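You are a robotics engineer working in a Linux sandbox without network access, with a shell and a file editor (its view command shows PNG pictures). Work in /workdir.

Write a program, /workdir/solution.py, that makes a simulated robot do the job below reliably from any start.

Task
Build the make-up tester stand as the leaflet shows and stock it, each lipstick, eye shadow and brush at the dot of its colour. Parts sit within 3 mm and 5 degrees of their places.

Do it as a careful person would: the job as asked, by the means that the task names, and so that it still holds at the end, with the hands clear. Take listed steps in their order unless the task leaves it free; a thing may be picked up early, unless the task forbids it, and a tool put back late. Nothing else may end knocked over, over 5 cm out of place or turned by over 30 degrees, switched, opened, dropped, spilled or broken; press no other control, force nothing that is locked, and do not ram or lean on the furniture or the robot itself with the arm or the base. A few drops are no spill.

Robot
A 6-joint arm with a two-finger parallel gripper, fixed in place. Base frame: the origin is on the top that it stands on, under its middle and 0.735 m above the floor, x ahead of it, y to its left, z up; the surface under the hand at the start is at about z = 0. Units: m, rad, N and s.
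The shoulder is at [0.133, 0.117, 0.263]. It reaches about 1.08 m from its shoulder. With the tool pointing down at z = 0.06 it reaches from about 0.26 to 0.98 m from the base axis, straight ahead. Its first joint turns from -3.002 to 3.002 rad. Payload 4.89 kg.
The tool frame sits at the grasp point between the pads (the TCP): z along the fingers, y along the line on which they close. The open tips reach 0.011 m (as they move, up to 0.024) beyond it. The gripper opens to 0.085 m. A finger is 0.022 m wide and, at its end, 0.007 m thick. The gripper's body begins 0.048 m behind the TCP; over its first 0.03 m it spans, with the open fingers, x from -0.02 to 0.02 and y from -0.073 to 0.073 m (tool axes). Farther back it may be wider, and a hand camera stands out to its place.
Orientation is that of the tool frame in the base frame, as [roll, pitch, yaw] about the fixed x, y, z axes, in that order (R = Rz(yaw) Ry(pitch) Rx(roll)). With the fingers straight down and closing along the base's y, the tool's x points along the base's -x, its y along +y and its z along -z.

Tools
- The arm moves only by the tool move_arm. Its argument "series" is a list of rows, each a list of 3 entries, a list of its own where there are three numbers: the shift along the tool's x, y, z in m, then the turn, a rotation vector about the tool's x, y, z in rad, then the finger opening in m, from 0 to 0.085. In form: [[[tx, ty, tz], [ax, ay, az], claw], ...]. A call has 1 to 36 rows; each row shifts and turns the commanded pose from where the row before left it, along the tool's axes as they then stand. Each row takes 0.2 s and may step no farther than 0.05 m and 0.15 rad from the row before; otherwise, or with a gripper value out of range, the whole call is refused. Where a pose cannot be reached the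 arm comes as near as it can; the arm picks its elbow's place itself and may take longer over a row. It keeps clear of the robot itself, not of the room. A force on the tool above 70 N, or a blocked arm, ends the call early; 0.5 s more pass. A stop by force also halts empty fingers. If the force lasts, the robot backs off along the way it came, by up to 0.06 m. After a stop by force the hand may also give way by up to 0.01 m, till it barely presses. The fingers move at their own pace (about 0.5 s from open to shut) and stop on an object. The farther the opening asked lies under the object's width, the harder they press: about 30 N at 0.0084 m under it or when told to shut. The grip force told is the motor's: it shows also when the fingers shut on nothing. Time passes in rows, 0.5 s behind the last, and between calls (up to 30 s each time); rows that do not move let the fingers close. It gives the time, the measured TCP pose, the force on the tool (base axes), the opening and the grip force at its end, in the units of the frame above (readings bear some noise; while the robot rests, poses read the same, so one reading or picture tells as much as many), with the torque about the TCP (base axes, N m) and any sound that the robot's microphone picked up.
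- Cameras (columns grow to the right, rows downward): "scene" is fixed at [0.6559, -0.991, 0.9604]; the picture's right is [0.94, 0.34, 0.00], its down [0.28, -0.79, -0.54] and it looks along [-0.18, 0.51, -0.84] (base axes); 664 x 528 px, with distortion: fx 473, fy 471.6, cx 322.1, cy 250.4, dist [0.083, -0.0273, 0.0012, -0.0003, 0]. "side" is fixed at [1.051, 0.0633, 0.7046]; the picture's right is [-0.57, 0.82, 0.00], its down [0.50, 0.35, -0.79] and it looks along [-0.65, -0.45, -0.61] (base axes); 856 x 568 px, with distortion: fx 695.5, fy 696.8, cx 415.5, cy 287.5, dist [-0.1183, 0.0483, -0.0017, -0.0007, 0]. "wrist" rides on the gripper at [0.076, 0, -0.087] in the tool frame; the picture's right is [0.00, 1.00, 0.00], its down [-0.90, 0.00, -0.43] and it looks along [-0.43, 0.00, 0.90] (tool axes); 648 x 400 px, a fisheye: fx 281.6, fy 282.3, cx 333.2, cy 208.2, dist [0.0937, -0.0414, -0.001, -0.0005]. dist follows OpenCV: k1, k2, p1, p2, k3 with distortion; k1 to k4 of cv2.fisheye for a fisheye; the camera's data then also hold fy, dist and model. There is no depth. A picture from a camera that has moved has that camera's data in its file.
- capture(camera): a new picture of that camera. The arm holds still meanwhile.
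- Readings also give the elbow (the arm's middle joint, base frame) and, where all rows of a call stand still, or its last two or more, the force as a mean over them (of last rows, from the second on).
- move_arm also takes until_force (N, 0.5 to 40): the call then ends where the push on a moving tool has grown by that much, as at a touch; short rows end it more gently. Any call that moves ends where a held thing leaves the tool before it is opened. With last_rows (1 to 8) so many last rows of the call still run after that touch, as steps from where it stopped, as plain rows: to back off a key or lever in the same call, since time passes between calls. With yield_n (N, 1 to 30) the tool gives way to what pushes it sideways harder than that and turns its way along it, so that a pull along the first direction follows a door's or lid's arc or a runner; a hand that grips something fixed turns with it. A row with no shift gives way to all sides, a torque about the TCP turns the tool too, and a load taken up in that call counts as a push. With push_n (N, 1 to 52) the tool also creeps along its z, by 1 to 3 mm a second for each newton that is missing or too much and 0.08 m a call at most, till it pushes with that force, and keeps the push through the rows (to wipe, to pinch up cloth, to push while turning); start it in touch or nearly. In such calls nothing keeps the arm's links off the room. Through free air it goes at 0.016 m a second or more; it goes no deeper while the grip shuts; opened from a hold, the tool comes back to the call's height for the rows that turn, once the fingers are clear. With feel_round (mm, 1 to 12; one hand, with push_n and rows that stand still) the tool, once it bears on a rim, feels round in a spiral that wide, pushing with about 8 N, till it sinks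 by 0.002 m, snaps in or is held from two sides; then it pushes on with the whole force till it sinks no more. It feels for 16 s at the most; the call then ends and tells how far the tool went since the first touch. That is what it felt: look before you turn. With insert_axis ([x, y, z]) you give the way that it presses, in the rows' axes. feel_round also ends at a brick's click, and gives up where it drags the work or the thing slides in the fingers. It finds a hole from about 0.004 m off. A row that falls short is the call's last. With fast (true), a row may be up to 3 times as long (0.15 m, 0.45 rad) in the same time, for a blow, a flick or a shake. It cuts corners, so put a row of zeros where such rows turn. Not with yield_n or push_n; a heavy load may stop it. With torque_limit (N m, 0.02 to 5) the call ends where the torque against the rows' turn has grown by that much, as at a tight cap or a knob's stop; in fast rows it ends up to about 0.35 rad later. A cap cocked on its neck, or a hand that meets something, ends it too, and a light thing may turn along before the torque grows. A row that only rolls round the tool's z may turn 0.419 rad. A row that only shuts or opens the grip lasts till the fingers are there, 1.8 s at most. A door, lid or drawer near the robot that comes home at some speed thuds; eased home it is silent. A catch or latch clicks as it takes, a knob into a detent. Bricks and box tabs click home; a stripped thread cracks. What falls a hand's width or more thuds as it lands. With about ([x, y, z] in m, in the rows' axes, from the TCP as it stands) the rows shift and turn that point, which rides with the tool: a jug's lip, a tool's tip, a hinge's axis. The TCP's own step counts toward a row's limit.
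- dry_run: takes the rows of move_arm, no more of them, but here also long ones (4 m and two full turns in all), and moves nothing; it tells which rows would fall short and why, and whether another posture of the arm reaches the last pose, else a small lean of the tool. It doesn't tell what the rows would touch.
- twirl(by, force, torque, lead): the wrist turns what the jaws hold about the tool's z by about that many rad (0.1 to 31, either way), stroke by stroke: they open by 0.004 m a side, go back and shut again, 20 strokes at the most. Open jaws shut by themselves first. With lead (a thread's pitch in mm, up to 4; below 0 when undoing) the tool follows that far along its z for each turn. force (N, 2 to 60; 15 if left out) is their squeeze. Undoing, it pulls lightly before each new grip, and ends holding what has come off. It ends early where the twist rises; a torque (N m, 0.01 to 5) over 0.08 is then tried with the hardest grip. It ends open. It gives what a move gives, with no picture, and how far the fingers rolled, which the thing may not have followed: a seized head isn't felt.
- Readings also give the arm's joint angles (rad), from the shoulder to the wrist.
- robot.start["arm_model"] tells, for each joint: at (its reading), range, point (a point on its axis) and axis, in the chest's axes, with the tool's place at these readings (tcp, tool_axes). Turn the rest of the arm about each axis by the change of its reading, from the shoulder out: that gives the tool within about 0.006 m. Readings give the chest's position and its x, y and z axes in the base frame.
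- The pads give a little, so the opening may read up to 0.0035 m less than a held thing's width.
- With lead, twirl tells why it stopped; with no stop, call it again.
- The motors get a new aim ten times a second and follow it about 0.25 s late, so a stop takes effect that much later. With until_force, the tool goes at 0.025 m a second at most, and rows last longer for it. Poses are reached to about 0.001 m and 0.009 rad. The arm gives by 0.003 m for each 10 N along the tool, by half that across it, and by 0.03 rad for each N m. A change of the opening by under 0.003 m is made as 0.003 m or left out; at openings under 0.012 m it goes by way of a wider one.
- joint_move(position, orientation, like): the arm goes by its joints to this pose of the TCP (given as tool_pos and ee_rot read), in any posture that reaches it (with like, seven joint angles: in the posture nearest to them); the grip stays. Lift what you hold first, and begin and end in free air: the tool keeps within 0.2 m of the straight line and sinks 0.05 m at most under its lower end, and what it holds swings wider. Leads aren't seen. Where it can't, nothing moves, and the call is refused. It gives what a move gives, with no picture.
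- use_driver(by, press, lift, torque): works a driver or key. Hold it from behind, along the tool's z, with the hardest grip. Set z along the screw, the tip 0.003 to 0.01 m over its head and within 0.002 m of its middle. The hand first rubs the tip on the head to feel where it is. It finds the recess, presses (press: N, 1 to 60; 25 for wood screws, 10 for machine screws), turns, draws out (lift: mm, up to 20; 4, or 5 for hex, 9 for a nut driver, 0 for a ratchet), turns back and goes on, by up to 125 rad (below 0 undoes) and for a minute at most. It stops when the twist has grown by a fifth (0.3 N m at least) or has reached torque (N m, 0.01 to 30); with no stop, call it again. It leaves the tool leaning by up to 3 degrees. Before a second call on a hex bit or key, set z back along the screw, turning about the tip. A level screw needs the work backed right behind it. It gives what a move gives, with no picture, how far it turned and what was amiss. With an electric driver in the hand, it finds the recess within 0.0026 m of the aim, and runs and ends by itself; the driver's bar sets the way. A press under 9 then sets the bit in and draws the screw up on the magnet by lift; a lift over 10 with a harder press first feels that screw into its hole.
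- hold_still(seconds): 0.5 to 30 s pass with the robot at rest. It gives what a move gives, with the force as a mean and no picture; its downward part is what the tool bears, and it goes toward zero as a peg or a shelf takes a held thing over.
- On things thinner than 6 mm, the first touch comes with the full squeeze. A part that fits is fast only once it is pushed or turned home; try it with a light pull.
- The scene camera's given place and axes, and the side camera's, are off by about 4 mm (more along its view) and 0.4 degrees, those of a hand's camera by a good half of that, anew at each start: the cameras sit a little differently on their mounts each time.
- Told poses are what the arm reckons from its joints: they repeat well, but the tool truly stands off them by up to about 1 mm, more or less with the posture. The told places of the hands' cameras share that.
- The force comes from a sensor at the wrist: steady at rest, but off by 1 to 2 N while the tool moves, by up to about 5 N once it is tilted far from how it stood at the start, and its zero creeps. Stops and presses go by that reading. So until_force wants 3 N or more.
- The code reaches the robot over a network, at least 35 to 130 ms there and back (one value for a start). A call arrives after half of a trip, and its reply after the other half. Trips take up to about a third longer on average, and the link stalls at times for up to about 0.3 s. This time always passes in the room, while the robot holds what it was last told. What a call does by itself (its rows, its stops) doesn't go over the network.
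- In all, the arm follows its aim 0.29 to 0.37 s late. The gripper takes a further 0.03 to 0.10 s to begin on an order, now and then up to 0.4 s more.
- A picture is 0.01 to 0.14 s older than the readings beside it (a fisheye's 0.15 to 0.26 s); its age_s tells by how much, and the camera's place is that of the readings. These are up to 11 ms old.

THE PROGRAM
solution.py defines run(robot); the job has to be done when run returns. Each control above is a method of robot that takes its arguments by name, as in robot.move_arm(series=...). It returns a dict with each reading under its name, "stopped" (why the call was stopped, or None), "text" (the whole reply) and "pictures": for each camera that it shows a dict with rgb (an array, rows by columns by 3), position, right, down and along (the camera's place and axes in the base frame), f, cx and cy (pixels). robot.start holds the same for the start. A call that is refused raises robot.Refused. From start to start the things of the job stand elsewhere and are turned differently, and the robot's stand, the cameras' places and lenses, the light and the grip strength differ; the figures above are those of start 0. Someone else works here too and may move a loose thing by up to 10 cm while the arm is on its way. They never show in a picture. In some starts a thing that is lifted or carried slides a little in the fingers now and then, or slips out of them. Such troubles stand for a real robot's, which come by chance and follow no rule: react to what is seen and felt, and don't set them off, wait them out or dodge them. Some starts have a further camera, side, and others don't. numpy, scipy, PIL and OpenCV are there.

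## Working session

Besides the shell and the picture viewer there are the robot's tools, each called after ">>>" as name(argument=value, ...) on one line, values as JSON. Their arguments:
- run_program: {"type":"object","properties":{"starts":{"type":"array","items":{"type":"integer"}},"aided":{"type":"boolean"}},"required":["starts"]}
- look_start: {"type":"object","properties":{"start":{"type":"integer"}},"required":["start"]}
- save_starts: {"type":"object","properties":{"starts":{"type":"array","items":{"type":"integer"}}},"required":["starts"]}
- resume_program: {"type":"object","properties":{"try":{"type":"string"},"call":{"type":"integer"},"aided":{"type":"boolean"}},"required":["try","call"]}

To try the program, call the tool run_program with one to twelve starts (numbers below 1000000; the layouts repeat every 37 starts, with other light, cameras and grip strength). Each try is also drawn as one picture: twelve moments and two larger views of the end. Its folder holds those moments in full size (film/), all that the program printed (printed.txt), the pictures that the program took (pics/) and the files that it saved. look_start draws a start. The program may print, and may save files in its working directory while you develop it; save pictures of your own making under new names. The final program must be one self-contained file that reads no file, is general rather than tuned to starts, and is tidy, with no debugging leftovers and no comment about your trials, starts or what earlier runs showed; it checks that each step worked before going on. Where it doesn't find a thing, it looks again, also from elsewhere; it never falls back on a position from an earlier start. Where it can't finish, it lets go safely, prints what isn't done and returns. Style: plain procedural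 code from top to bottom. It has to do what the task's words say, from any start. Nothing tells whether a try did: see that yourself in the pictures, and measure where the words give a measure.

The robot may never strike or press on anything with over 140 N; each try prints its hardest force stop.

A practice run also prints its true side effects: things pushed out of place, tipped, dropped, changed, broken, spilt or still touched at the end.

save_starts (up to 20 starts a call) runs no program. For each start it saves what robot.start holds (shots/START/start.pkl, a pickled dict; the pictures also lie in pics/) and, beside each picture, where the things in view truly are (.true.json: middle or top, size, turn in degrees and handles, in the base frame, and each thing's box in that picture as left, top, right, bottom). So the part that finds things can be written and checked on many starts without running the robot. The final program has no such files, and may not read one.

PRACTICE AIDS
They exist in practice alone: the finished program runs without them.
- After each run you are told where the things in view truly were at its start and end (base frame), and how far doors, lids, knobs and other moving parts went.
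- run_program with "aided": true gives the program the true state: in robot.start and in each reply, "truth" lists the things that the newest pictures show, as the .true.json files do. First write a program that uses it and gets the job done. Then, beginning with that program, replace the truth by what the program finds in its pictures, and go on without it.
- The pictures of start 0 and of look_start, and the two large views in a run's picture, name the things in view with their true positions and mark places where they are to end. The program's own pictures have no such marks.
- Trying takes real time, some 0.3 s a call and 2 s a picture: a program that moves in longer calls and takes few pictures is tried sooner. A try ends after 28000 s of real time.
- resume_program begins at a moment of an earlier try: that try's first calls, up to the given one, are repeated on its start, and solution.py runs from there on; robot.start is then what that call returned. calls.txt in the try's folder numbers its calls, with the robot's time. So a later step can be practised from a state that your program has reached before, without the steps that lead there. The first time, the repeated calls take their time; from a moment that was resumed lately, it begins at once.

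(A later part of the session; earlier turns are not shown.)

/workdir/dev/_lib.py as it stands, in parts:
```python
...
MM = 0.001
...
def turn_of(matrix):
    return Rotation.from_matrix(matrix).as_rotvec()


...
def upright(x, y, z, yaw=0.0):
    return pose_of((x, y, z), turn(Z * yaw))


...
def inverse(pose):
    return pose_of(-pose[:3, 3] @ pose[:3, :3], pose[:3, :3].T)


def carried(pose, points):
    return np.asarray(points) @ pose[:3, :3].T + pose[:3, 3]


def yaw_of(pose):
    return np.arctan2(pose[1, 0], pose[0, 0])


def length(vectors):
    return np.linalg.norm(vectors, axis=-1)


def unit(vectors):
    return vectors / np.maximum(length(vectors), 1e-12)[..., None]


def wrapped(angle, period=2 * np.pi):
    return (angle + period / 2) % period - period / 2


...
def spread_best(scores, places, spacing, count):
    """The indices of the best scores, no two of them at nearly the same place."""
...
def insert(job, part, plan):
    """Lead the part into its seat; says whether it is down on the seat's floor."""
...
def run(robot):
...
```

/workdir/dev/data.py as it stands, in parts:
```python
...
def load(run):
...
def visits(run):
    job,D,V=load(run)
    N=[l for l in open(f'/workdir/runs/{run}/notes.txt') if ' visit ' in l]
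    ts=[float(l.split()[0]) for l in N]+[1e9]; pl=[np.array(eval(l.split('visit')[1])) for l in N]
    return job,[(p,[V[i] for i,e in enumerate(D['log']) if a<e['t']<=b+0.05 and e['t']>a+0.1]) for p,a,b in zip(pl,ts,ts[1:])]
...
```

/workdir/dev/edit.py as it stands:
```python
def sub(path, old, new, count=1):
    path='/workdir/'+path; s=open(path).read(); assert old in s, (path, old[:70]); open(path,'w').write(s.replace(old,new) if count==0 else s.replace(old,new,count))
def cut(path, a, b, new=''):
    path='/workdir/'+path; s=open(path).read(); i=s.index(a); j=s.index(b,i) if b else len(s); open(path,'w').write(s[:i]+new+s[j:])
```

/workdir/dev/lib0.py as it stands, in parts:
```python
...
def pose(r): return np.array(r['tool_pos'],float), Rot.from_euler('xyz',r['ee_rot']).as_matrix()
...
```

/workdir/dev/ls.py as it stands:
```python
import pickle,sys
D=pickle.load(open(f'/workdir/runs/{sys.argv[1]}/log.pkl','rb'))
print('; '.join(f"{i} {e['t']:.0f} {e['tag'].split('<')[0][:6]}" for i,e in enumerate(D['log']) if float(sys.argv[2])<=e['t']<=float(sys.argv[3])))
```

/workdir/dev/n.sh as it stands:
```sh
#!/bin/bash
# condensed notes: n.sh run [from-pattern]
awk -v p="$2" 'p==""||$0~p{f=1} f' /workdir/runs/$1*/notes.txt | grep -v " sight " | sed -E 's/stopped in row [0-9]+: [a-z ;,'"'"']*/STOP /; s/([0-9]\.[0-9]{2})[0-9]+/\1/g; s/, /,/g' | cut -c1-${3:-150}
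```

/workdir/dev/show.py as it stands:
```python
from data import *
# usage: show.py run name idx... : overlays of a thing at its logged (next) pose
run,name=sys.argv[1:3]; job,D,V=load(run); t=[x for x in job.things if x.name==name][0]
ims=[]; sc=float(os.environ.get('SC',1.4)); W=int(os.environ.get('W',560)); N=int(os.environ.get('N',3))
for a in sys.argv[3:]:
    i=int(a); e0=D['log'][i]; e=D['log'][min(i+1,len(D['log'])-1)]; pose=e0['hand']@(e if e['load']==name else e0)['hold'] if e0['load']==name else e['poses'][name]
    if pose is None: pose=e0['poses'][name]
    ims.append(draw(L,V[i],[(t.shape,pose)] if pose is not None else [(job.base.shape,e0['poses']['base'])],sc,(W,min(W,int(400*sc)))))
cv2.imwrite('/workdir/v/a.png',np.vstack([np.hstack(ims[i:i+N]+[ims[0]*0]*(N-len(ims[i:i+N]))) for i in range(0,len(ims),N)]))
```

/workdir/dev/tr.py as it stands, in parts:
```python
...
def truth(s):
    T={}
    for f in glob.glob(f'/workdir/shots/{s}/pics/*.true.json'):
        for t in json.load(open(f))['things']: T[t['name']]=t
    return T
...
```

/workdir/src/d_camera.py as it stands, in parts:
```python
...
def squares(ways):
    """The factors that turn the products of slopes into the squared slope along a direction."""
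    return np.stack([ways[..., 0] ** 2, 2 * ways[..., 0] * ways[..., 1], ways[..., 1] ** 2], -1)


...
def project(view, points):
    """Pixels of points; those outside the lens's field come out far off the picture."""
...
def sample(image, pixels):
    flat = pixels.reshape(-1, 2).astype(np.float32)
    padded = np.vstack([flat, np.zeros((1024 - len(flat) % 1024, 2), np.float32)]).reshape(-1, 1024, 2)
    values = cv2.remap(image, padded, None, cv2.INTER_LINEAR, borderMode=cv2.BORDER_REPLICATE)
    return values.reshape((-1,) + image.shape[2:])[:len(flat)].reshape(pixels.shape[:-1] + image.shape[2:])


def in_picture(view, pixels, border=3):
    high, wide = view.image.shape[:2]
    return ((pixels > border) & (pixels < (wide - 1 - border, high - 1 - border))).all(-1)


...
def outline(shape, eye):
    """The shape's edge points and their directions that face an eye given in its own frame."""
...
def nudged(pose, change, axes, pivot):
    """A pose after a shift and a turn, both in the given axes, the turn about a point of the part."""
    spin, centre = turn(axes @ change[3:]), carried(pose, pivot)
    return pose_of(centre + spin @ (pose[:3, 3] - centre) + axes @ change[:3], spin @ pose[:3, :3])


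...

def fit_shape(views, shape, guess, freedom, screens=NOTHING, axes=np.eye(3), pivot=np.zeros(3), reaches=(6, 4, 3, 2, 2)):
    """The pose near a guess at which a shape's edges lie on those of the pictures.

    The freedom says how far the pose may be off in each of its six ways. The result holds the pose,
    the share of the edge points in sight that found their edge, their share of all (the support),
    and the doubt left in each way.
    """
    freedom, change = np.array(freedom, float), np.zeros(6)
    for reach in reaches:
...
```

```bash
cd /workdir/dev; python3 ls.py 013_start42 785 834; python3 ls.py 013_start39 920 1060; cd ..; dev/n.sh 013_start39 "===== bronzer" 130 | head -48
```

```text
114 789 aim; 115 799 put_in; 116 801 side_v; 117 806 view_f; 118 811 view_f; 119 815 view_f; 120 818 view_f; 121 822 view_f; 122 827 view_f; 123 833 side_v
133 927 put_in; 134 930 side_v; 135 935 side_v; 136 938 come_n; 137 956 aim; 138 961 insert; 139 969 put_in; 140 972 side_v; 141 976 view_f; 142 979 view_f; 143 982 view_f; 144 988 view_f; 145 994 side_v; 146 997 come_n; 147 1011 aim; 148 1017 insert; 149 1026 put_in; 150 1029 side_v; 151 1032 view_f; 152 1036 view_f; 153 1039 view_f; 154 1044 view_f; 155 1047 view_f; 156 1050 view_f; 157 1054 view_f; 158 1060 view_f
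 930.1 ===== bronzer brush
 934.6 confirm bronzer brush [-2.38,-0.53,-0.00] 0.52 0.77 0.62
 938.4 confirm bronzer brush [-0.24,0.18,-0.0] 0.20 0.88 0.71
 938.4 confirm bronzer brush [-1.49,-0.73,-0.82] 0.23 0.83 0.67
 938.4 plan bronzer brush 0.90 30.0 [7.48,2.00,57.42] 0.02 at [368.18,-762.35,3.01] [-0.00,-0.00]
 947.0 grip None [0.40,0.26,0.31] 0.01 26.8 [-1.1,1.5,0.0]
 949.2 lifted 0.01 -1.5
 956.0 SHORT (np.float64(0.00),np.float64(0.00)) [-0.79,0.58,0.0,1.99,2.77,2.05,1.15] t: 956.0 tool_pos: [0.48,-0.40,0.09] ee_rot:
 956.0 TRUE-hold [-1.63,0.33,0.85] {'tilt': 1}
 956.0 hold [0.68,0.57,0.00] [0.01,-0.03,0.00] 0.43 0.13
 956.0 hold [-0.51,0.53,1.24] [-0.00,0.49,0.00] 0.57 0.17
 956.0 host base [0.24,0.12,0.01] [-0.0,-0.00,-0.01] 0.70 0.14
 957.6 SHORT (np.float64(0.00),np.float64(0.01)) [-0.79,0.58,0.0,2.00,2.81,2.07,1.16] t: 957.6 tool_pos: [0.48,-0.40,0.09] ee_rot:
 958.9 over [0.61,-0.97,20.35]
 960.0 touch 4 True [0.48,-0.23,19.85] [-1.3,1.1,1.2] [-0.07,-0.22,0.13]
 961.4 TRUE-hold [-2.47,-0.27,17.12] {'tilt': 0}
 961.4 hold [-0.03,-0.03,-0.00] [-0.06,0.00,0.00] 0.35 0.12
 961.4 hold [3.76,0.50,-3.73] [0.04,-3.76,0.00] 0.30 0.14
 961.4 host base [0.10,0.34,0.00] [-0.0,-0.00,-0.06] 0.76 0.15
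 962.9 over [0.29,0.53,23.54]
 965.0 touch 4 True [-0.24,-0.46,-0.34] [-1.3,1.4,0.3] [-0.13,-0.16,0.11]
 972.4 host base [-0.17,0.04,-0.00] [-0.0,0.00,-0.07] 0.78 0.12
 972.4 sits? bronzer brush [0.90,1.50,1.59] 0.51 0.20 0.43 0.18
 979.4 host base [0.09,-0.04,0.01] [-0.0,0.00,0.15] 0.90 0.26
 979.4 sits? bronzer brush [0.26,-0.64,-0.28] 0.22 0.93 0.17 0.05
 987.7 host base [0.11,0.01,0.00] [-0.0,0.0,0.03] 0.94 0.33
 987.7 sits? bronzer brush [0.73,0.77,0.25] 0.31 0.90 0.26 0.09
 987.7 confirm bronzer brush [6.31,4.61,-0.12] 0.20 0.62 0.49
 993.9 confirm bronzer brush [-1.39,-1.26,-0.0] 0.28 0.49 0.39
 997.0 confirm bronzer brush [-1.43,-1.13,-0.00] 0.40 0.57 0.46
 997.0 confirm bronzer brush [2.12,0.71,0.53] 0.33 0.61 0.50
 997.0 plan bronzer brush 0.86 30.0 [7.48,-2.00,57.42] 0.02 at [483.51,-407.21,5.06] [-0.02,0.02]
1005.7 grip None [-0.54,-0.66,0.26] 0.01 27.0 [-3.9,2.9,1.4]
1007.9 lifted 0.01 -0.7
1011.1 TRUE-hold [2.73,0.80,0.45] {'tilt': 3}
1011.1 hold [0.04,-0.12,0.00] [-0.01,0.00,-0.00] 0.38 0.11
1011.1 hold [5.68,-0.14,1.50] [-0.01,-5.59,0.04] 0.53 0.15
1011.1 host base [-0.09,-0.46,-0.00] [0.0,0.0,-0.04] 0.54 0.05
1014.0 over [-0.20,0.57,23.07]
1015.2 touch 4 True [0.05,0.51,17.77] [-1.5,0.8,0.0] [-0.09,-0.2,0.04]
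1016.6 TRUE-hold [4.14,0.39,-1.27] {'tilt': 3}
1016.6 hold [0.30,0.17,0.00] [-0.04,-0.00,0.00] 0.49 0.14
1016.6 hold [-0.33,1.21,0.01] [0.02,0.38,0.00] 0.57 0.24
1016.6 host base [0.04,-0.03,-0.00] [0.0,0.0,0.06] 0.58 0.06
1018.2 over [-0.12,0.13,22.72]
1020.1 touch 4 True [0.52,-0.42,1.64] [-2.0,1.3,2.0] [-0.14,-0.26,0.1]
1021.3 touch 12 True [0.03,-0.19,1.64] [-1.8,0.8,1.5] [-0.13,-0.21,0.08]
1029.2 host base [-0.26,0.32,-0.00] [0.0,-0.0,-0.15] 0.82 0.09
```

```bash
cd /workdir/dev; W=400 SC=1.5 N=4 python3 show.py 013_start39 "bronzer brush" 137 138 139 140 141 142 143 144; cp ../v/a.png ../v/b.png;  W=400 SC=1.5 N=4 python3 show.py 013_start42 "blush brush" 114 115 116 121; python3 -c "
import cv2,numpy as np
cv2.imwrite('/workdir/v/a.png',np.vstack([cv2.imread('/workdir/v/b.png'),cv2.imread('/workdir/v/a.png')]))"; sed -n '/^ *95[0-9]\./p' ../runs/013_start39/notes.txt | grep SHORT | cut -c1-330
```

```text
 956.0 SHORT (np.float64(0.003550572585696814), np.float64(0.007918436457208957)) [-0.798, 0.581, 0.0, 1.997, 2.777, 2.059, 1.157] t: 956.0 tool_pos: [0.4823, -0.4031, 0.0971] ee_rot: [-3.138, 0.525, 1.138] wrist_force: [-3.0, 1.8, 7.3] mean force: [-2.34, 1.36, 4.88] ft_torque: [-0.08, -0.16, 0.13] finger_gap: 0.0105 grasp_forc
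 957.6 SHORT (np.float64(0.008992647587982378), np.float64(0.012038012616527226)) [-0.791, 0.588, 0.0, 2.005, 2.81, 2.075, 1.162] t: 957.6 tool_pos: [0.4819, -0.4025, 0.0965] ee_rot: [3.131, 0.544, 1.131] wrist_force: [-3.9, 4.6, 26.6] mean force: [-3.51, 4.67, 26.02] ft_torque: [-0.03, -0.03, 0.11] finger_gap: 0.0105 grasp_forc
```

View /workdir/v/a.png

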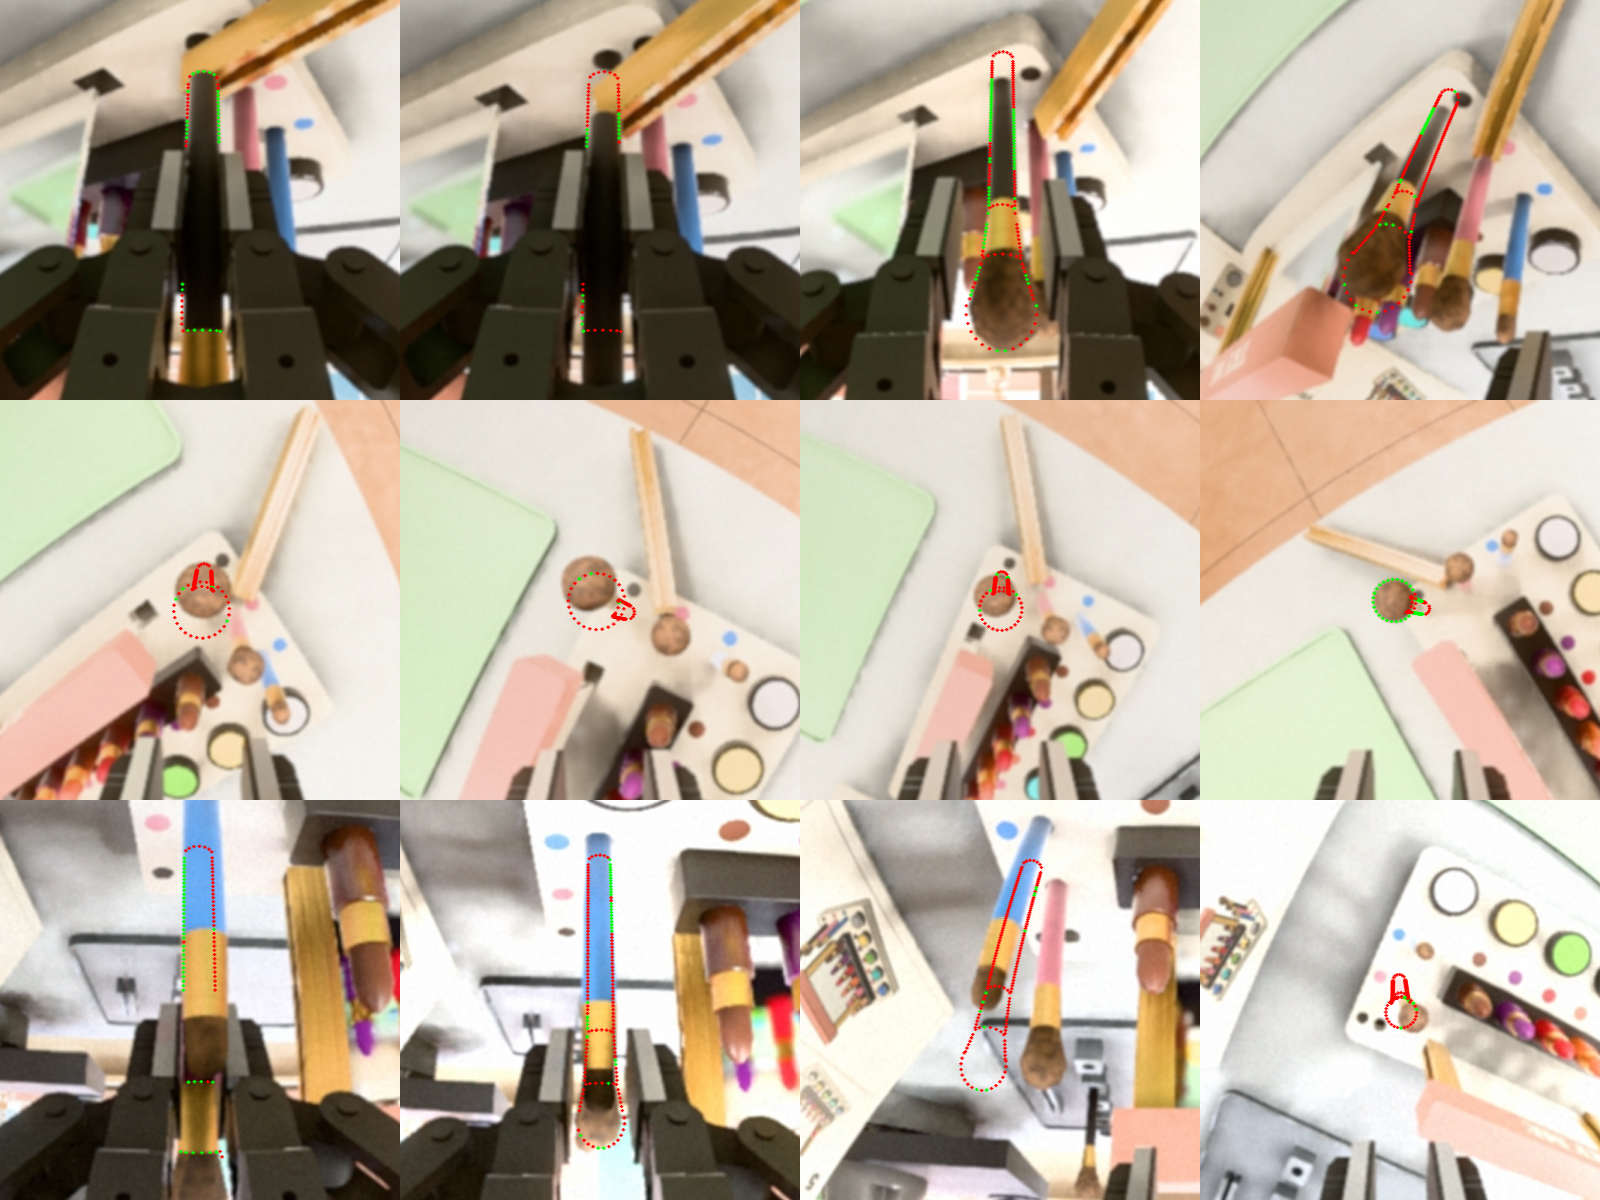

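```bash
cd /workdir; dev/n.sh 013_start39 "===== right post" 130 | head -26; dev/n.sh 013_start43 "===== right post" 130 | head -36; cd dev;  python3 ls.py 013_start39 605 660; python3 ls.py 013_start43 630 740
```

```text
 544.9 ===== right post
 553.4 confirm right post [-0.46,1.26,-0.0] 0.76 0.52 0.44
 556.6 confirm right post [0.03,-2.21,0.00] 0.23 0.74 0.65
 556.6 confirm right post [-0.38,2.80,1.30] 0.44 0.53 0.46
 556.6 plan right post 0.27 15.0 [4.00,-0.0,119.95] 0.02 at [335.83,-897.60,4.02] [0.00,0.00]
 564.5 grip None [0.29,0.12,0.27] 0.01 22.9 [0.1,0.8,1.7]
 566.7 lifted 0.01 -5.4
 575.3 confirm right post [-0.77,-5.16,0.0] 0.66 0.48 0.40
 578.6 confirm right post [0.12,-1.06,0.0] 0.21 0.72 0.64
 578.6 confirm right post [-0.40,1.82,1.07] 0.41 0.56 0.49
 578.6 plan right post 0.26 15.0 [4.00,-0.0,119.95] 0.02 at [334.77,-902.00,5.09] [0.00,0.00]
 586.5 grip None [0.12,-0.26,-0.00] 0.01 22.3 [-0.7,0.4,1.0]
 588.7 lifted 0.01 -5.3
 596.7 confirm right post [-4.16,-7.21,-0.0] 0.67 0.48 0.41
 600.0 confirm right post [2.04,-1.33,0.0] 0.28 0.60 0.54
 600.0 confirm right post [-0.82,-0.16,-0.67] 0.42 0.54 0.47
 600.0 plan right post 0.28 15.0 [4.00,-0.0,119.95] 0.02 at [331.82,-910.73,4.41] [-0.0,0.00]
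 607.9 grip None [0.18,0.37,-0.39] 0.01 22.2 [-0.9,1.1,1.8]
 610.1 lifted 0.01 -1.0
 617.3 hold [-1.07,-0.09,-0.01] [-0.02,0.08,-0.02] 0.61 0.44
 617.3 hold [-3.18,-0.05,-3.61] [-0.09,1.49,-0.02] 0.78 0.51
 617.3 host base [-0.60,-0.43,0.00] [0.0,-0.0,0.11] 0.97 0.34
 620.2 over [-0.72,-0.27,23.36]
 621.6 touch 4 True [-0.13,-0.86,17.05] [-0.6,0.4,0.2] [-0.06,-0.15,0.01]
 622.9 hold [-0.13,-0.18,-0.00] [-0.13,-0.03,-0.00] 0.64 0.42
 622.9 hold [-4.28,0.08,0.26] [-0.03,2.01,-0.00] 0.61 0.40
 610.1 ===== right post
 617.2 confirm right post [0.24,0.53,-0.00] 0.71 0.95 0.84
 620.7 confirm right post [-0.14,-0.05,0.00] 0.47 0.82 0.72
 620.7 confirm right post [0.09,0.33,-0.19] 0.57 0.87 0.76
 620.7 plan right post 0.24 0.0 [0.0,0.0,120.48] 0.02 at [231.20,-227.27,3.01] [0.00,-0.00]
 628.6 grip None [-0.24,-0.20,-0.20] 0.01 25.3 [0.8,0.0,0.6]
 630.8 lifted 0.01 -1.7
 636.8 hold [-0.36,0.19,-0.00] [0.02,0.01,-0.03] 0.48 0.42
 636.8 hold [-4.76,0.16,-3.24] [-0.05,2.35,0.00] 0.59 0.37
 636.8 host base [0.02,0.59,-0.00] [-0.0,-0.0,0.03] 0.96 0.29
 639.7 over [-0.23,-0.20,23.11]
 640.8 touch 4 True [-0.50,-0.30,21.81] [0.3,-0.6,1.0] [0.06,-0.02,0.03]
 642.2 hold [-0.54,-0.24,-0.00] [-0.11,-0.03,-0.02] 0.50 0.43
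 642.2 hold [-2.81,-0.20,-1.83] [-0.10,1.46,-0.00] 0.60 0.38
 642.2 host base [0.08,-0.19,-0.00] [-0.0,-0.0,-0.00] 0.97 0.28
 643.8 over [0.66,0.10,23.40]
 644.9 touch 4 True [0.61,-0.34,21.61] [0.6,-0.7,0.4] [-0.03,0.02,0.02]
 662.3 felt None [2.23,0.21,20.30]
 663.7 SHORT (np.float64(0.00),np.float64(0.01)) [-0.34,0.35,0.0,1.97,2.33,1.56,0.85] t: 663.7 tool_pos: [0.60,-0.05,0.14] ee_rot:
 663.7 hold [0.83,0.06,-0.00] [0.09,-0.16,-0.00] 0.58 0.51
 663.7 hold [0.95,0.06,0.09] [0.1,-0.28,-0.00] 0.58 0.50
 663.7 host base [-0.40,0.09,0.00] [-0.0,-0.0,-0.02] 0.91 0.23
 665.2 over [1.45,0.54,23.10]
 666.4 touch 4 True [0.00,0.03,20.50] [0.2,-0.9,0.7] [0.15,0.01,0.0]
 667.8 hold [-0.21,-0.02,-0.00] [0.02,-0.01,-0.02] 0.51 0.44
 667.8 hold [-2.30,0.00,-1.14] [-0.01,1.22,0.00] 0.59 0.38
 667.8 host base [0.18,-0.06,-0.00] [-0.0,-0.0,0.01] 0.89 0.25
 669.3 over [0.05,0.00,23.19]
 670.5 touch 4 True [-0.54,0.04,19.99] [1.0,-0.3,1.4] [0.06,0.08,0.01]
 687.9 felt None [-2.63,1.09,18.89]
 689.3 hold [0.04,0.82,0.00] [0.24,0.00,-0.01] 0.41 0.36
 689.3 hold [-4.57,0.85,0.28] [0.06,2.26,0.02] 0.54 0.45
 689.3 host base [0.14,-0.01,-0.00] [0.0,0.0,-0.03] 0.95 0.24
 690.8 over [1.97,1.02,23.08]
 692.1 touch 4 True [-0.01,0.18,18.76] [2.2,0.0,0.3] [0.08,-0.16,0.02]
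 693.5 hold [0.15,0.09,0.00] [0.04,0.01,0.01] 0.48 0.39
85 617 aim; 86 623 insert; 87 650 put_in; 88 653 side_v; 89 656 view_f
87 637 aim; 88 642 insert; 89 664 insert; 90 668 insert; 91 689 insert; 92 694 insert; 93 715 insert; 94 732 side_v; 95 737 come_n
```

```bash
cd /workdir/dev; W=400 SC=2 N=4 python3 show.py 013_start39 "right post" 79 80 85 87; cp ../v/a.png ../v/b.png;  W=400 SC=2 N=4 python3 show.py 013_start43 "right post" 85 86 87 88; python3 -c "
import cv2,numpy as np
cv2.imwrite('/workdir/v/a.png',np.vstack([cv2.imread('/workdir/v/b.png'),cv2.imread('/workdir/v/a.png')]))"; cd ..;  dev/n.sh 013_start39 "622.9 host" 130 | head -8;  dev/n.sh 013_start43 "693.5 host" 130 | head -26
```

```text
 622.9 host base [0.13,-0.08,0.00] [0.0,-0.0,0.01] 0.98 0.36
 624.5 over [1.08,0.08,23.36]
 625.8 touch 4 True [1.00,0.10,16.94] [0.0,0.7,0.4] [-0.04,-0.11,0.03]
 643.2 felt None [-1.07,-0.20,14.96]
 645.3 touch 12 False [0.31,1.20,-7.91] [1.5,0.3,6.8] [-0.05,-0.05,0.01]
 649.7 SHORT (np.float64(0.00),np.float64(0.0)) [-0.94,0.43,0.0,1.77,2.06,1.82,2.10] t: 649.7 tool_pos: [0.44,-0.40,0.16] ee_rot: 
 652.6 host base [-0.17,0.08,0.00] [0.0,0.0,-0.05] 0.90 0.35
 652.6 sits? right post [-0.09,0.23,0.87] 0.06 0.04 0.08 0.07
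 693.5 host base [-0.12,0.15,-0.00] [0.0,0.0,0.10] 0.98 0.27
 695.0 over [-0.46,0.45,23.06]
 696.2 touch 4 True [-0.80,-0.13,18.46] [2.1,-0.4,1.4] [0.18,-0.17,0.02]
 713.6 felt None [-2.63,1.45,17.17]
 715.0 SHORT (np.float64(0.00),np.float64(0.00)) [-0.33,0.35,0.0,1.99,2.37,1.59,0.85] t: 715.0 tool_pos: [0.60,-0.05,0.14] ee_rot:
 715.0 hold [0.15,0.49,0.00] [0.07,0.01,0.00] 0.40 0.33
 715.0 hold [-3.50,0.61,1.09] [0.10,1.67,0.00] 0.44 0.36
 715.0 host base [0.15,0.10,-0.00] [0.0,0.0,-0.08] 1.0 0.25
 721.2 SHORT (np.float64(0.00),np.float64(0.00)) [-1.37,-0.33,0.0,2.63,2.30,1.61,1.03] t: 721.2 tool_pos: [0.22,-0.22,0.16] ee_rot
 723.4 SHORT (np.float64(0.00),np.float64(0.01)) [-1.37,-0.32,0.0,2.63,2.32,1.62,1.04] t: 723.4 tool_pos: [0.23,-0.22,0.16] ee_rot
 724.6 touch 4 True [0.15,1.13,38.43] [0.6,-0.9,-1.8] [0.12,0.09,-0.02]
 732.1 confirm right post [8.33,-7.05,-0.0] 0.57 0.32 0.32
 737.2 confirm right post [2.52,1.47,-0.0] 0.78 0.35 0.31
 737.2 confirm right post [-2.85,-1.58,1.67] 0.63 0.31 0.28
 737.2 plan right post 0.15 0.0 [0.0,0.0,120.48] 0.02 at [238.43,-235.08,40.24] [0.00,-0.00]
 745.5 grip None [1.10,0.33,-2.49] 0.00 0.1 [0.7,0.4,7.3]
 753.3 confirm right post [-3.43,7.58,0.0] 0.20 0.38 0.34
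 753.3 visit [0.23,-0.23,0.0]
 768.9 confirm mirror [-0.06,0.02,0.14] 0.3 0.72 0.53
 768.9 confirm header [-0.06,0.29,0.99] 0.80 0.84 0.82
 768.9 confirm eye brush [1.41,0.39,-0.19] 0.49 0.85 0.68
 768.9 confirm blush brush [-0.15,-1.02,0.73] 0.80 0.91 0.31
 768.9 confirm bronzer brush [0.05,0.59,-0.60] 0.64 0.74 0.53
 772.8 confirm right post [-0.48,0.33,0.0] 0.68 0.91 0.81
 776.5 confirm right post [0.61,-0.06,0.0] 0.26 0.83 0.73
 776.5 confirm right post [0.25,-1.19,0.74] 0.46 0.88 0.78
```

View /workdir/v/a.png

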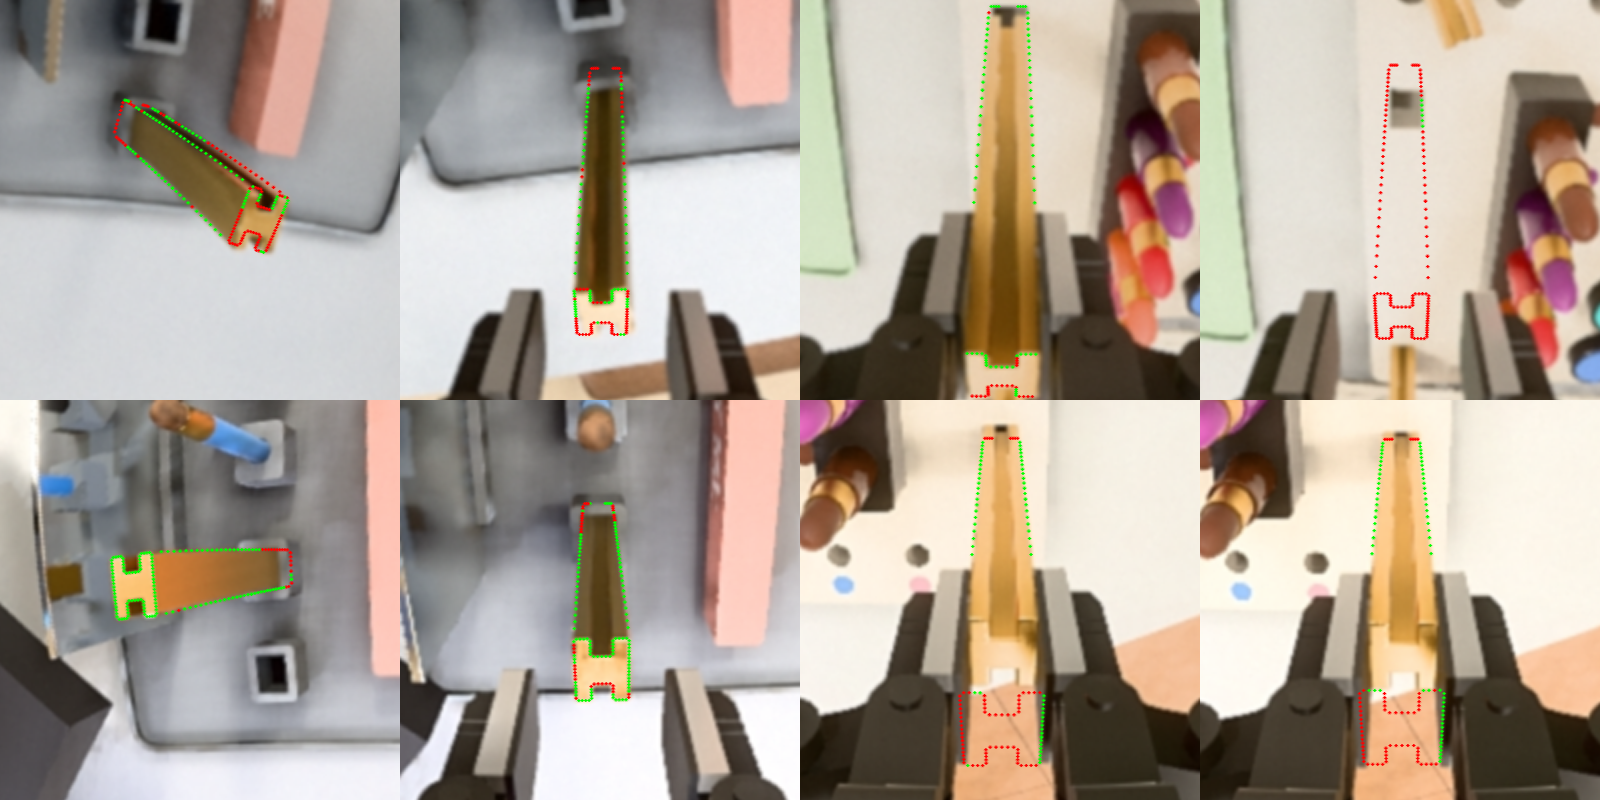

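```bash
cd /workdir; dev/n.sh 013_start51 "===== riser" 130 | head -22 | cut -c1-110; cat > /tmp/e.py <<'E'
import sys; sys.path.insert(0,'/workdir/dev')
from edit import *
sub('src/d_camera.py','''def fit_shape(''','''def slides_shown(view, shape, guess, axes, pivot, count=4):
    """The likeliest poses of a held part that may have slid down and turned in the plane of the pads."""
    places, ways = outline(shape, carried(inverse(guess), view.pose[:3, 3]))
    places, ways = (values[::len(places) // 160 + 1] for values in (places, ways))
    lever = np.abs(places - pivot).max()
    grid = np.stack(np.meshgrid(np.arange(-6, 7) * MM, np.arange(-32, 7) * MM,
                                np.linspace(-0.24, 0.24, int(lever * 250) | 1)), -1).reshape(-1, 3)
    spins = Rotation.from_rotvec(grid[:, 2:] * axes[:, 1]).as_matrix() @ guess[:3, :3]
    points = (places - pivot) @ spins.swapaxes(1, 2) + (carried(guess, pivot) + grid[:, :2] @ axes.T[::2])[:, None]
    pixels = project(view, points)
    along = unit(project(view, points + 1e-4 * ways @ spins.swapaxes(1, 2)) - pixels)
    energy = (sample(view.slopes, pixels) * (squares(along[..., ::-1] * (1, -1)) - 0.5 * squares(along))).sum(-1)
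    weights = in_picture(view, pixels) * np.where(np.abs(ways @ guess[:3, :3].T @ axes[:, 1]) > 0.6, 1, 0.4)
    votes = (np.minimum(np.sqrt(np.maximum(energy, 0)), 15) * weights).sum(1) / (weights.sum(1) + 10)
    return [nudged(guess, np.array([dx, 0, dz, 0, turned, 0]), axes, pivot)
            for dx, dz, turned in grid[spread_best(votes, grid * (1, 1, lever), 0.004, count)]]


def fit_shape(''')
E
python3 /tmp/e.py; cd dev; cat > hh.py <<'E'
from data import *
import multiprocessing as mp
def one(run):
    job,D,V=load(run); out=[]
    for i,e in enumerate(D['log']):
        if e['load'] in (None,'mirror') or e['tag'].split('<')[0] not in('aim','insert'): continue
        if i+1<len(D['log']) and D['log'][i+1]['tag'].startswith('aim') and e['load']=='header': continue
        part=[x for x in job.things if x.name==e['load']][0]; view=V[i]; hand=e['hand']; across=hand[:3,1]
        guess,pivot=hand@e['hold'],inverse(e['hold'])[:3,3]; axes=np.array([unit(np.cross(across,Z)),across,Z]).T
        fr=[.001,.001,.001,.004,.01,.004]; t0=time.time()
        fits=[fit_shape([view],part.shape,g,fr,axes=axes,pivot=pivot,reaches=(4,3,2,2)) for g in [guess]+slides_shown(view,part.shape,guess,axes,pivot)]
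        d=lambda f:np.r_[((carried(f.pose,pivot)-carried(guess,pivot))@axes*1000)[[0,2]],np.degrees(turn_of(f.pose[:3,:3]@guess[:3,:3].T)@across)].round(1).tolist()
        b=max(fits[1:],key=lambda f:f.support*f.share)
        out.append((run[4:],i,e['load'],d(fits[0]),round(fits[0].share,2),round(fits[0].support,2),d(b),round(b.share,2),round(b.support,2),round(time.time()-t0,1)))
    return out
R=[os.path.basename(r) for p in sys.argv[1:] for r in sorted(glob.glob(f'/workdir/runs/{p}*'))]
O=sum(mp.Pool(2).map(one,R,1),[]); pickle.dump(O,open('/tmp/hh.pkl','wb')); print(len(O),np.mean([o[-1] for o in O]))
for o in O:
    if max(abs(np.array(o[6])-o[3]))>2.2 and o[7]>o[4]+.03: print(*o[:-1])
E
time python3 hh.py 013 012_start8 012_start3 012_start17
```

```text
  67.8 ===== riser
  76.1 confirm riser [-0.65,0.63,-0.00] 0.94 0.90 0.90
  80.2 confirm riser [0.68,0.11,-0.00] 0.84 0.72 0.72
  80.2 confirm riser [-0.08,-0.73,-1.16] 0.88 0.89 0.89
  80.2 plan riser 0.05 0.0 [0.0,0.0,34.70] 0.04 at [469.65,-780.06,4.47] [0.00,0.00]
  87.0 grip None [-0.22,-0.08,-1.01] 0.03 24.9 [0.2,0.1,1.4]
  88.7 lifted 0.03 -2.3
  90.9 STOPPED STOP 
  90.9 DROP riser [0.45,-0.73,0.10]
  92.2 visit [0.45,-0.73,0.0]
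 104.5 confirm left post [0.15,1.51,0.43] 0.52 0.90 0.35
 104.5 confirm right post [0.22,1.05,-0.47] 0.32 0.92 0.25
 104.5 confirm mirror [2.77,-1.71,0.75] 0.3 0.72 0.24
 104.5 confirm header [-1.33,-5.76,-0.49] 0.86 0.83 0.78
 104.5 confirm eye brush [-0.26,-0.11,1.22] 0.68 0.81 0.45
 104.5 confirm blush brush [0.65,0.52,-0.57] 0.88 0.85 0.69
 104.5 confirm bronzer brush [0.66,-0.29,0.16] 0.63 0.63 0.48
 110.4 confirm riser [-0.41,-0.19,-0.00] 0.89 0.80 0.78
 114.5 confirm riser [0.04,-0.36,-0.00] 0.89 0.65 0.57
 114.5 confirm riser [0.27,0.11,-0.87] 0.89 0.71 0.66
 114.5 plan riser 0.50 0.0 [-25.0,0.0,34.70] 0.04 at [463.08,-754.04,6.53] [0.00,-0.00]
 121.2 grip None [0.12,0.24,0.20] 0.03 25.2 [0.0,0.1,0.8]
228 0.2855263157894737
start1 22 beige lipstick [-0.2, -0.0, 0.1] 0.46 0.38 [3.9, -5.9, 2.7] 0.51 0.43
start39 85 right post [-0.4, -0.3, 0.3] 0.64 0.45 [-1.1, -2.6, -0.6] 0.89 0.58
start39 86 right post [-0.1, -0.1, -0.2] 0.68 0.45 [-1.9, 1.0, -2.8] 0.88 0.57
start39 121 header [0.2, -0.1, -0.3] 0.53 0.29 [2.1, 1.1, 2.3] 0.7 0.38
start39 131 blush brush [0.0, -0.1, 0.0] 0.52 0.17 [5.7, -6.4, -3.4] 0.7 0.28
start39 137 bronzer brush [-0.1, 1.2, 0.1] 0.56 0.17 [5.5, -17.3, -13.6] 0.67 0.34
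start39 138 bronzer brush [-0.2, -0.4, 0.1] 0.33 0.1 [5.7, 2.5, -12.1] 0.56 0.2
start39 147 bronzer brush [-0.0, 0.1, 0.0] 0.4 0.13 [-6.6, -1.6, -13.6] 0.53 0.17
start39 148 bronzer brush [0.2, 0.1, -0.1] 0.48 0.14 [3.5, -25.8, -10.8] 0.57 0.25
start41 20 beige lipstick [-0.3, -0.1, 0.0] 0.43 0.34 [-5.1, 3.0, -2.8] 0.5 0.41
start41 25 pink lipstick [-0.2, -0.3, 0.0] 0.41 0.32 [-5.8, 3.0, -2.9] 0.7 0.55
start41 101 eye brush [0.5, 0.4, -0.0] 0.38 0.15 [-1.2, 5.7, -12.1] 0.69 0.24
start41 106 blush brush [-0.0, 0.0, 0.0] 0.28 0.17 [-5.0, 6.2, 3.8] 0.45 0.32
start42 22 beige lipstick [-0.2, -0.1, -0.1] 0.39 0.27 [1.2, -0.9, 2.7] 0.6 0.45
start42 53 blue eye shadow [-0.3, -0.0, -0.1] 0.32 0.27 [2.3, -0.2, 0.1] 0.79 0.68
start42 63 green eye shadow [0.2, -0.1, 0.1] 0.27 0.21 [3.1, -1.7, -0.2] 0.59 0.5
start43 51 brown lipstick [-0.5, 0.6, 0.2] 0.64 0.44 [-1.3, 2.2, -2.6] 0.68 0.47
start43 87 right post [-0.3, -0.2, 0.1] 0.52 0.38 [1.6, -23.7, 0.2] 0.83 0.58
start43 88 right post [-0.4, -0.4, -0.1] 0.5 0.31 [1.7, -22.0, -0.7] 0.7 0.48
start43 89 right post [0.5, -0.1, -0.2] 0.59 0.51 [-1.1, -16.8, -3.5] 0.79 0.55
start43 90 right post [-0.1, -0.2, -0.0] 0.59 0.44 [-0.0, -19.1, -1.4] 0.82 0.58
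start43 91 right post [0.1, -0.0, 0.1] 0.42 0.37 [1.7, -19.9, 2.8] 0.67 0.47
start43 92 right post [0.1, 0.0, 0.1] 0.48 0.4 [0.9, -17.0, -0.9] 0.78 0.65
start43 93 right post [0.0, 0.1, 0.0] 0.42 0.34 [-0.0, -15.0, -0.8] 0.66 0.55
start46 23 beige lipstick [-0.2, -0.1, 0.1] 0.35 0.26 [3.0, -5.9, 8.3] 0.46 0.36
start46 48 brown lipstick [0.1, 0.5, 0.3] 0.55 0.39 [0.9, -0.4, 2.7] 0.61 0.45
start46 109 eye brush [0.4, 0.4, 0.0] 0.36 0.16 [-1.5, 6.1, -12.1] 0.67 0.29
start46 114 blush brush [-0.1, -0.2, 0.0] 0.5 0.16 [6.0, -2.1, 5.1] 0.58 0.19
start46 119 bronzer brush [-0.0, 0.6, 0.0] 0.52 0.16 [3.8, 0.3, 3.2] 0.62 0.19
start50 23 beige lipstick [0.1, 0.1, 0.0] 0.47 0.33 [2.4, -1.8, 2.7] 0.65 0.47
start51 44 purple lipstick [-0.3, 0.1, 0.2] 0.49 0.33 [-1.1, -0.0, -2.8] 0.63 0.44
start51 84 right post [-0.4, -0.0, 0.2] 0.74 0.52 [-2.9, 0.7, -0.8] 0.81 0.65
start51 103 eye brush [-0.3, -0.3, -0.2] 0.38 0.17 [-2.5, 5.6, -12.1] 0.6 0.27
start51 108 blush brush [-0.4, 0.6, -0.1] 0.3 0.19 [-3.1, 6.4, -0.0] 0.38 0.31
start51 113 bronzer brush [-0.0, 0.5, 0.1] 0.64 0.2 [6.0, -18.1, -12.3] 0.85 0.33
start52 44 purple lipstick [-0.3, 0.3, 0.2] 0.62 0.5 [-2.5, 3.2, -0.1] 0.69 0.48
start52 110 header [0.1, 0.3, 0.0] 0.37 0.2 [5.9, 1.0, 4.3] 0.69 0.38
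start53 79 right post [0.5, 0.4, -0.2] 0.61 0.47 [2.9, -3.1, 3.0] 0.75 0.49
start53 93 header [-0.0, -0.2, 0.0] 0.74 0.38 [6.0, -2.5, 1.1] 0.84 0.45
start53 98 eye brush [-0.2, 0.1, 0.4] 0.34 0.24 [-5.5, 1.9, -0.5] 0.42 0.42
start8 44 brown lipstick [0.9, -0.1, -0.8] 0.65 0.63 [1.0, -11.1, -0.8] 0.79 0.77
start8 109 bronzer brush [-0.1, 0.4, 0.0] 0.65 0.19 [3.3, -17.6, -13.9] 0.92 0.35
start3 72 green eye shadow [-0.0, 0.7, 0.0] 0.3 0.27 [-4.0, -4.9, -10.2] 0.96 0.88
start3 123 eye brush [-0.2, -0.3, -0.1] 0.29 0.13 [4.0, -1.0, -5.2] 0.48 0.2
start3 128 blush brush [-0.5, 0.5, 0.4] 0.41 0.31 [-2.1, -23.0, 2.1] 0.65 0.45
start3 133 bronzer brush [-0.1, -0.1, -0.0] 0.57 0.18 [3.4, -19.6, -13.9] 0.85 0.32
start17 107 header [-0.0, -0.1, 0.0] 0.5 0.25 [-6.0, -5.8, 1.8] 0.55 0.3
start17 112 eye brush [0.1, 0.0, -0.1] 0.26 0.11 [1.0, 4.8, -10.3] 0.55 0.24
real	0m37.996s
user	1m5.874s
sys	0m8.172s
```

```bash
cd /workdir/dev; cat > py.py <<'E'
from data import *
for run in [os.path.basename(r) for p in sys.argv[1:] for r in sorted(glob.glob(f'/workdir/runs/{p}*'))]:
    if not os.path.exists(f'/workdir/runs/{run}/log.pkl'): continue
    D=pickle.load(open(f'/workdir/runs/{run}/log.pkl','rb')); G=D['log']; N=['left post','right post','eye brush','blush brush','bronzer brush']
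    E=[e for e in G if all(e['poses'][n] is not None for n in N+['mirror','header'])]
    if not E: continue
    P=np.array([E[0]['poses'][n][:2,3] for n in N]); u=np.linalg.svd(P-P.mean(0))[2][0]; u*=np.sign(u@(P[3]-P[0])); ry=np.arctan2(u[1],u[0]); fr=upright(*P[4],0,ry)
    ys=[(n[0],int(round(np.degrees(wrapped(yaw_of(b['poses'][n])-ry,np.pi))))) for a,b in zip(G,G[1:]) for n in N[:2] if a['tag'].startswith('come_n') and a['poses'][n] is not None and length((a['hand'][:3,3]-a['poses'][n][:3,3])[:2])<.03 and n not in a['done']]
    print(run[4:],ys,'row',(carried(inverse(fr),np.c_[P,np.zeros(5)])[:,0]*1000).round().tolist(),*[(n,((inverse(fr)@E[0]['poses'][n])[:2,3]*1000).round().tolist(),int(np.degrees(wrapped(yaw_of(E[0]['poses'][n])-ry,np.pi)))) for n in('mirror','header')])
E
python3 py.py 013 012_start8 012_start3 012_start17 011
```

```text
start1 [] row [-155.0, -105.0, -50.0, 50.0, 0.0] ('mirror', [-50.0, 58.0], 0) ('header', [-34.0, -46.0], 1)
start39 [('l', -1), ('r', -8), ('r', -12), ('r', -12)] row [-106.0, -156.0, -50.0, 50.0, 0.0] ('mirror', [-49.0, 61.0], 0) ('header', [-55.0, -63.0], 0)
start41 [('l', 0), ('r', -2)] row [-105.0, -155.0, -50.0, 50.0, 0.0] ('mirror', [-50.0, 58.0], 0) ('header', [-68.0, -62.0], 0)
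start42 [('l', -3)] row [-104.0, -154.0, -49.0, 51.0, 0.0] ('mirror', [-48.0, 59.0], 0) ('header', [-54.0, -63.0], 0)
start43 [('l', 0), ('r', 0), ('r', -82), ('r', -1)] row [-156.0, -105.0, -49.0, 52.0, 0.0] ('mirror', [-50.0, 58.0], 0) ('header', [-55.0, -63.0], 0)
start46 [('l', 0), ('r', 0)] row [-105.0, -154.0, -49.0, 51.0, 0.0] ('mirror', [-49.0, 59.0], 0) ('header', [-54.0, -63.0], 0)
start50 [('l', 7)] row [-105.0, -155.0, -50.0, 50.0, 0.0] ('mirror', [-49.0, 60.0], 0) ('header', [-89.0, -57.0], 7)
start51 [('l', 0), ('r', -1)] row [-104.0, -153.0, -49.0, 50.0, 0.0] ('mirror', [-49.0, 61.0], 0) ('header', [-29.0, -62.0], -8)
start52 [('l', 2)] row [-106.0, -157.0, -51.0, 49.0, 0.0] ('mirror', [-51.0, 55.0], 0) ('header', [-56.0, -65.0], 0)
start53 [('l', -7), ('r', -1)] row [-154.0, -105.0, -49.0, 51.0, 0.0] ('mirror', [-49.0, 56.0], 0) ('header', [-54.0, -64.0], 0)
start8 [('l', -2)] row [-104.0, -155.0, -50.0, 50.0, 0.0] ('mirror', [-49.0, 60.0], 0) ('header', [-54.0, -63.0], 0)
start3 [('l', 7), ('r', 7)] row [-912.0, 155.0, 48.0, -50.0, 0.0] ('mirror', [60.0, -53.0], 7) ('header', [46.0, 70.0], 7)
start17 [('l', 0), ('r', 1)] row [-106.0, -156.0, -51.0, 50.0, 0.0] ('mirror', [-51.0, 51.0], 0) ('header', [-56.0, -63.0], 0)
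start0 [('l', -1), ('r', 0)] row [-106.0, -156.0, -51.0, 49.0, 0.0] ('mirror', [-50.0, 59.0], 0) ('header', [-31.0, -55.0], -5)
start7 [('l', -2), ('r', -1)] row [-153.0, -104.0, -49.0, 52.0, 0.0] ('mirror', [-50.0, 56.0], 0) ('header', [861.0, 103.0], 89)
```

```bash
cd /workdir/dev; cat > sg.py <<'E'
from data import *
rows=[]
for run in [os.path.basename(r) for p in sys.argv[1:] for r in sorted(glob.glob(f'/workdir/runs/{p}*'))]:
    N=open(f'/workdir/runs/{run}/notes.txt').read().split('=====')[0].split('mount')[-1].split('\n'); T=truth(int(run.split('start')[1])%37)
    c=lambda t:np.array(t.get('middle') or t.get('centre'))[:2]
    B=np.array([c(T[n+' brush']) for n in('eye','bronzer','blush')]); u=unit(B[2]-B[0]); v=np.array([-u[1],u[0]])
    for l in N:
        if ' sight ' not in l: continue
        name=l.split(' sight ')[1].split(' [')[0]; p=np.array(eval(l[l.index('['):l.index(']')+1]))[:2]; up,score,proof,share,sup=map(float,l.split(']')[1].split()); kind=name.split()[-1]
        if kind in('base','leaflet'): continue
        if kind=='post': ok=min(length(p-B[1]+u*d) for d in(.105,.155))<.012 and up>.9
        elif kind=='mirror': ok=length(p-B[1]+u*.05-v*.058)<.015
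        elif kind=='header': ok=length(p-B[1]+u*.054+v*.06)<.05 and up>.9
        else: ok=any(length(p-c(t))<.012 and (c(t) is not None) for n,t in T.items() if n.split()[-1]==kind and (kind!='brush' or n==name)) and (up>.9 or run.endswith('t1'))
        if share>.44 and sup>.25 and proof>.25: rows.append((kind,bool(ok),up>.9,share,sup,proof,run[4:],p))
for k in('riser','lipstick','shadow','post','mirror','header','brush'):
    t=np.array([r[3:6] for r in rows if r[0]==k and r[1]]); f=[r for r in rows if r[0]==k and not r[1]]
    print(k,len(t),'true share pct',np.percentile(t[:,0],[0,5,25,50]).round(2),'false',len(f),[(r[2],*np.round(r[3:6],2).tolist(),r[6]) for r in sorted(f,key=lambda r:-r[3])[:4]])
E
python3 sg.py 013 012_start8 012_start3 012_start17 011; grep -c visit ../runs/013*/notes.txt | head -0; for r in ../runs/013*; do sed '/=====/q' $r/notes.txt | grep -c visit; done | tr '\n' ' '
```

```text
riser 15 true share pct [0.68 0.75 0.85 0.89] false 44 [(True, 0.79, 0.74, 0.68, 'start50'), (True, 0.79, 0.69, 0.84, 'start3'), (True, 0.77, 0.77, 0.71, 'start1'), (True, 0.76, 0.76, 0.69, 'start1')]
lipstick 128 true share pct [0.48 0.59 0.65 0.69] false 1 [(False, 0.45, 0.26, 0.42, 'start41')]
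shadow 86 true share pct [0.5  0.62 0.71 0.79] false 0 []
post 63 true share pct [0.48 0.55 0.66 0.71] false 14 [(False, 0.54, 0.36, 0.68, 'start3'), (False, 0.54, 0.36, 0.68, 'start3'), (False, 0.54, 0.36, 0.69, 'start3'), (False, 0.54, 0.36, 0.69, 'start3')]
mirror 45 true share pct [0.45 0.51 0.53 0.58] false 0 []
header 29 true share pct [0.54 0.59 0.64 0.69] false 3 [(True, 0.6, 0.6, 0.69, 'start51'), (True, 0.57, 0.56, 0.74, 'start50'), (False, 0.46, 0.34, 0.81, 'start7')]
brush 45 true share pct [0.53 0.57 0.63 0.67] false 0 []
3 2 2 3 2 2 2 2 2 2 
```

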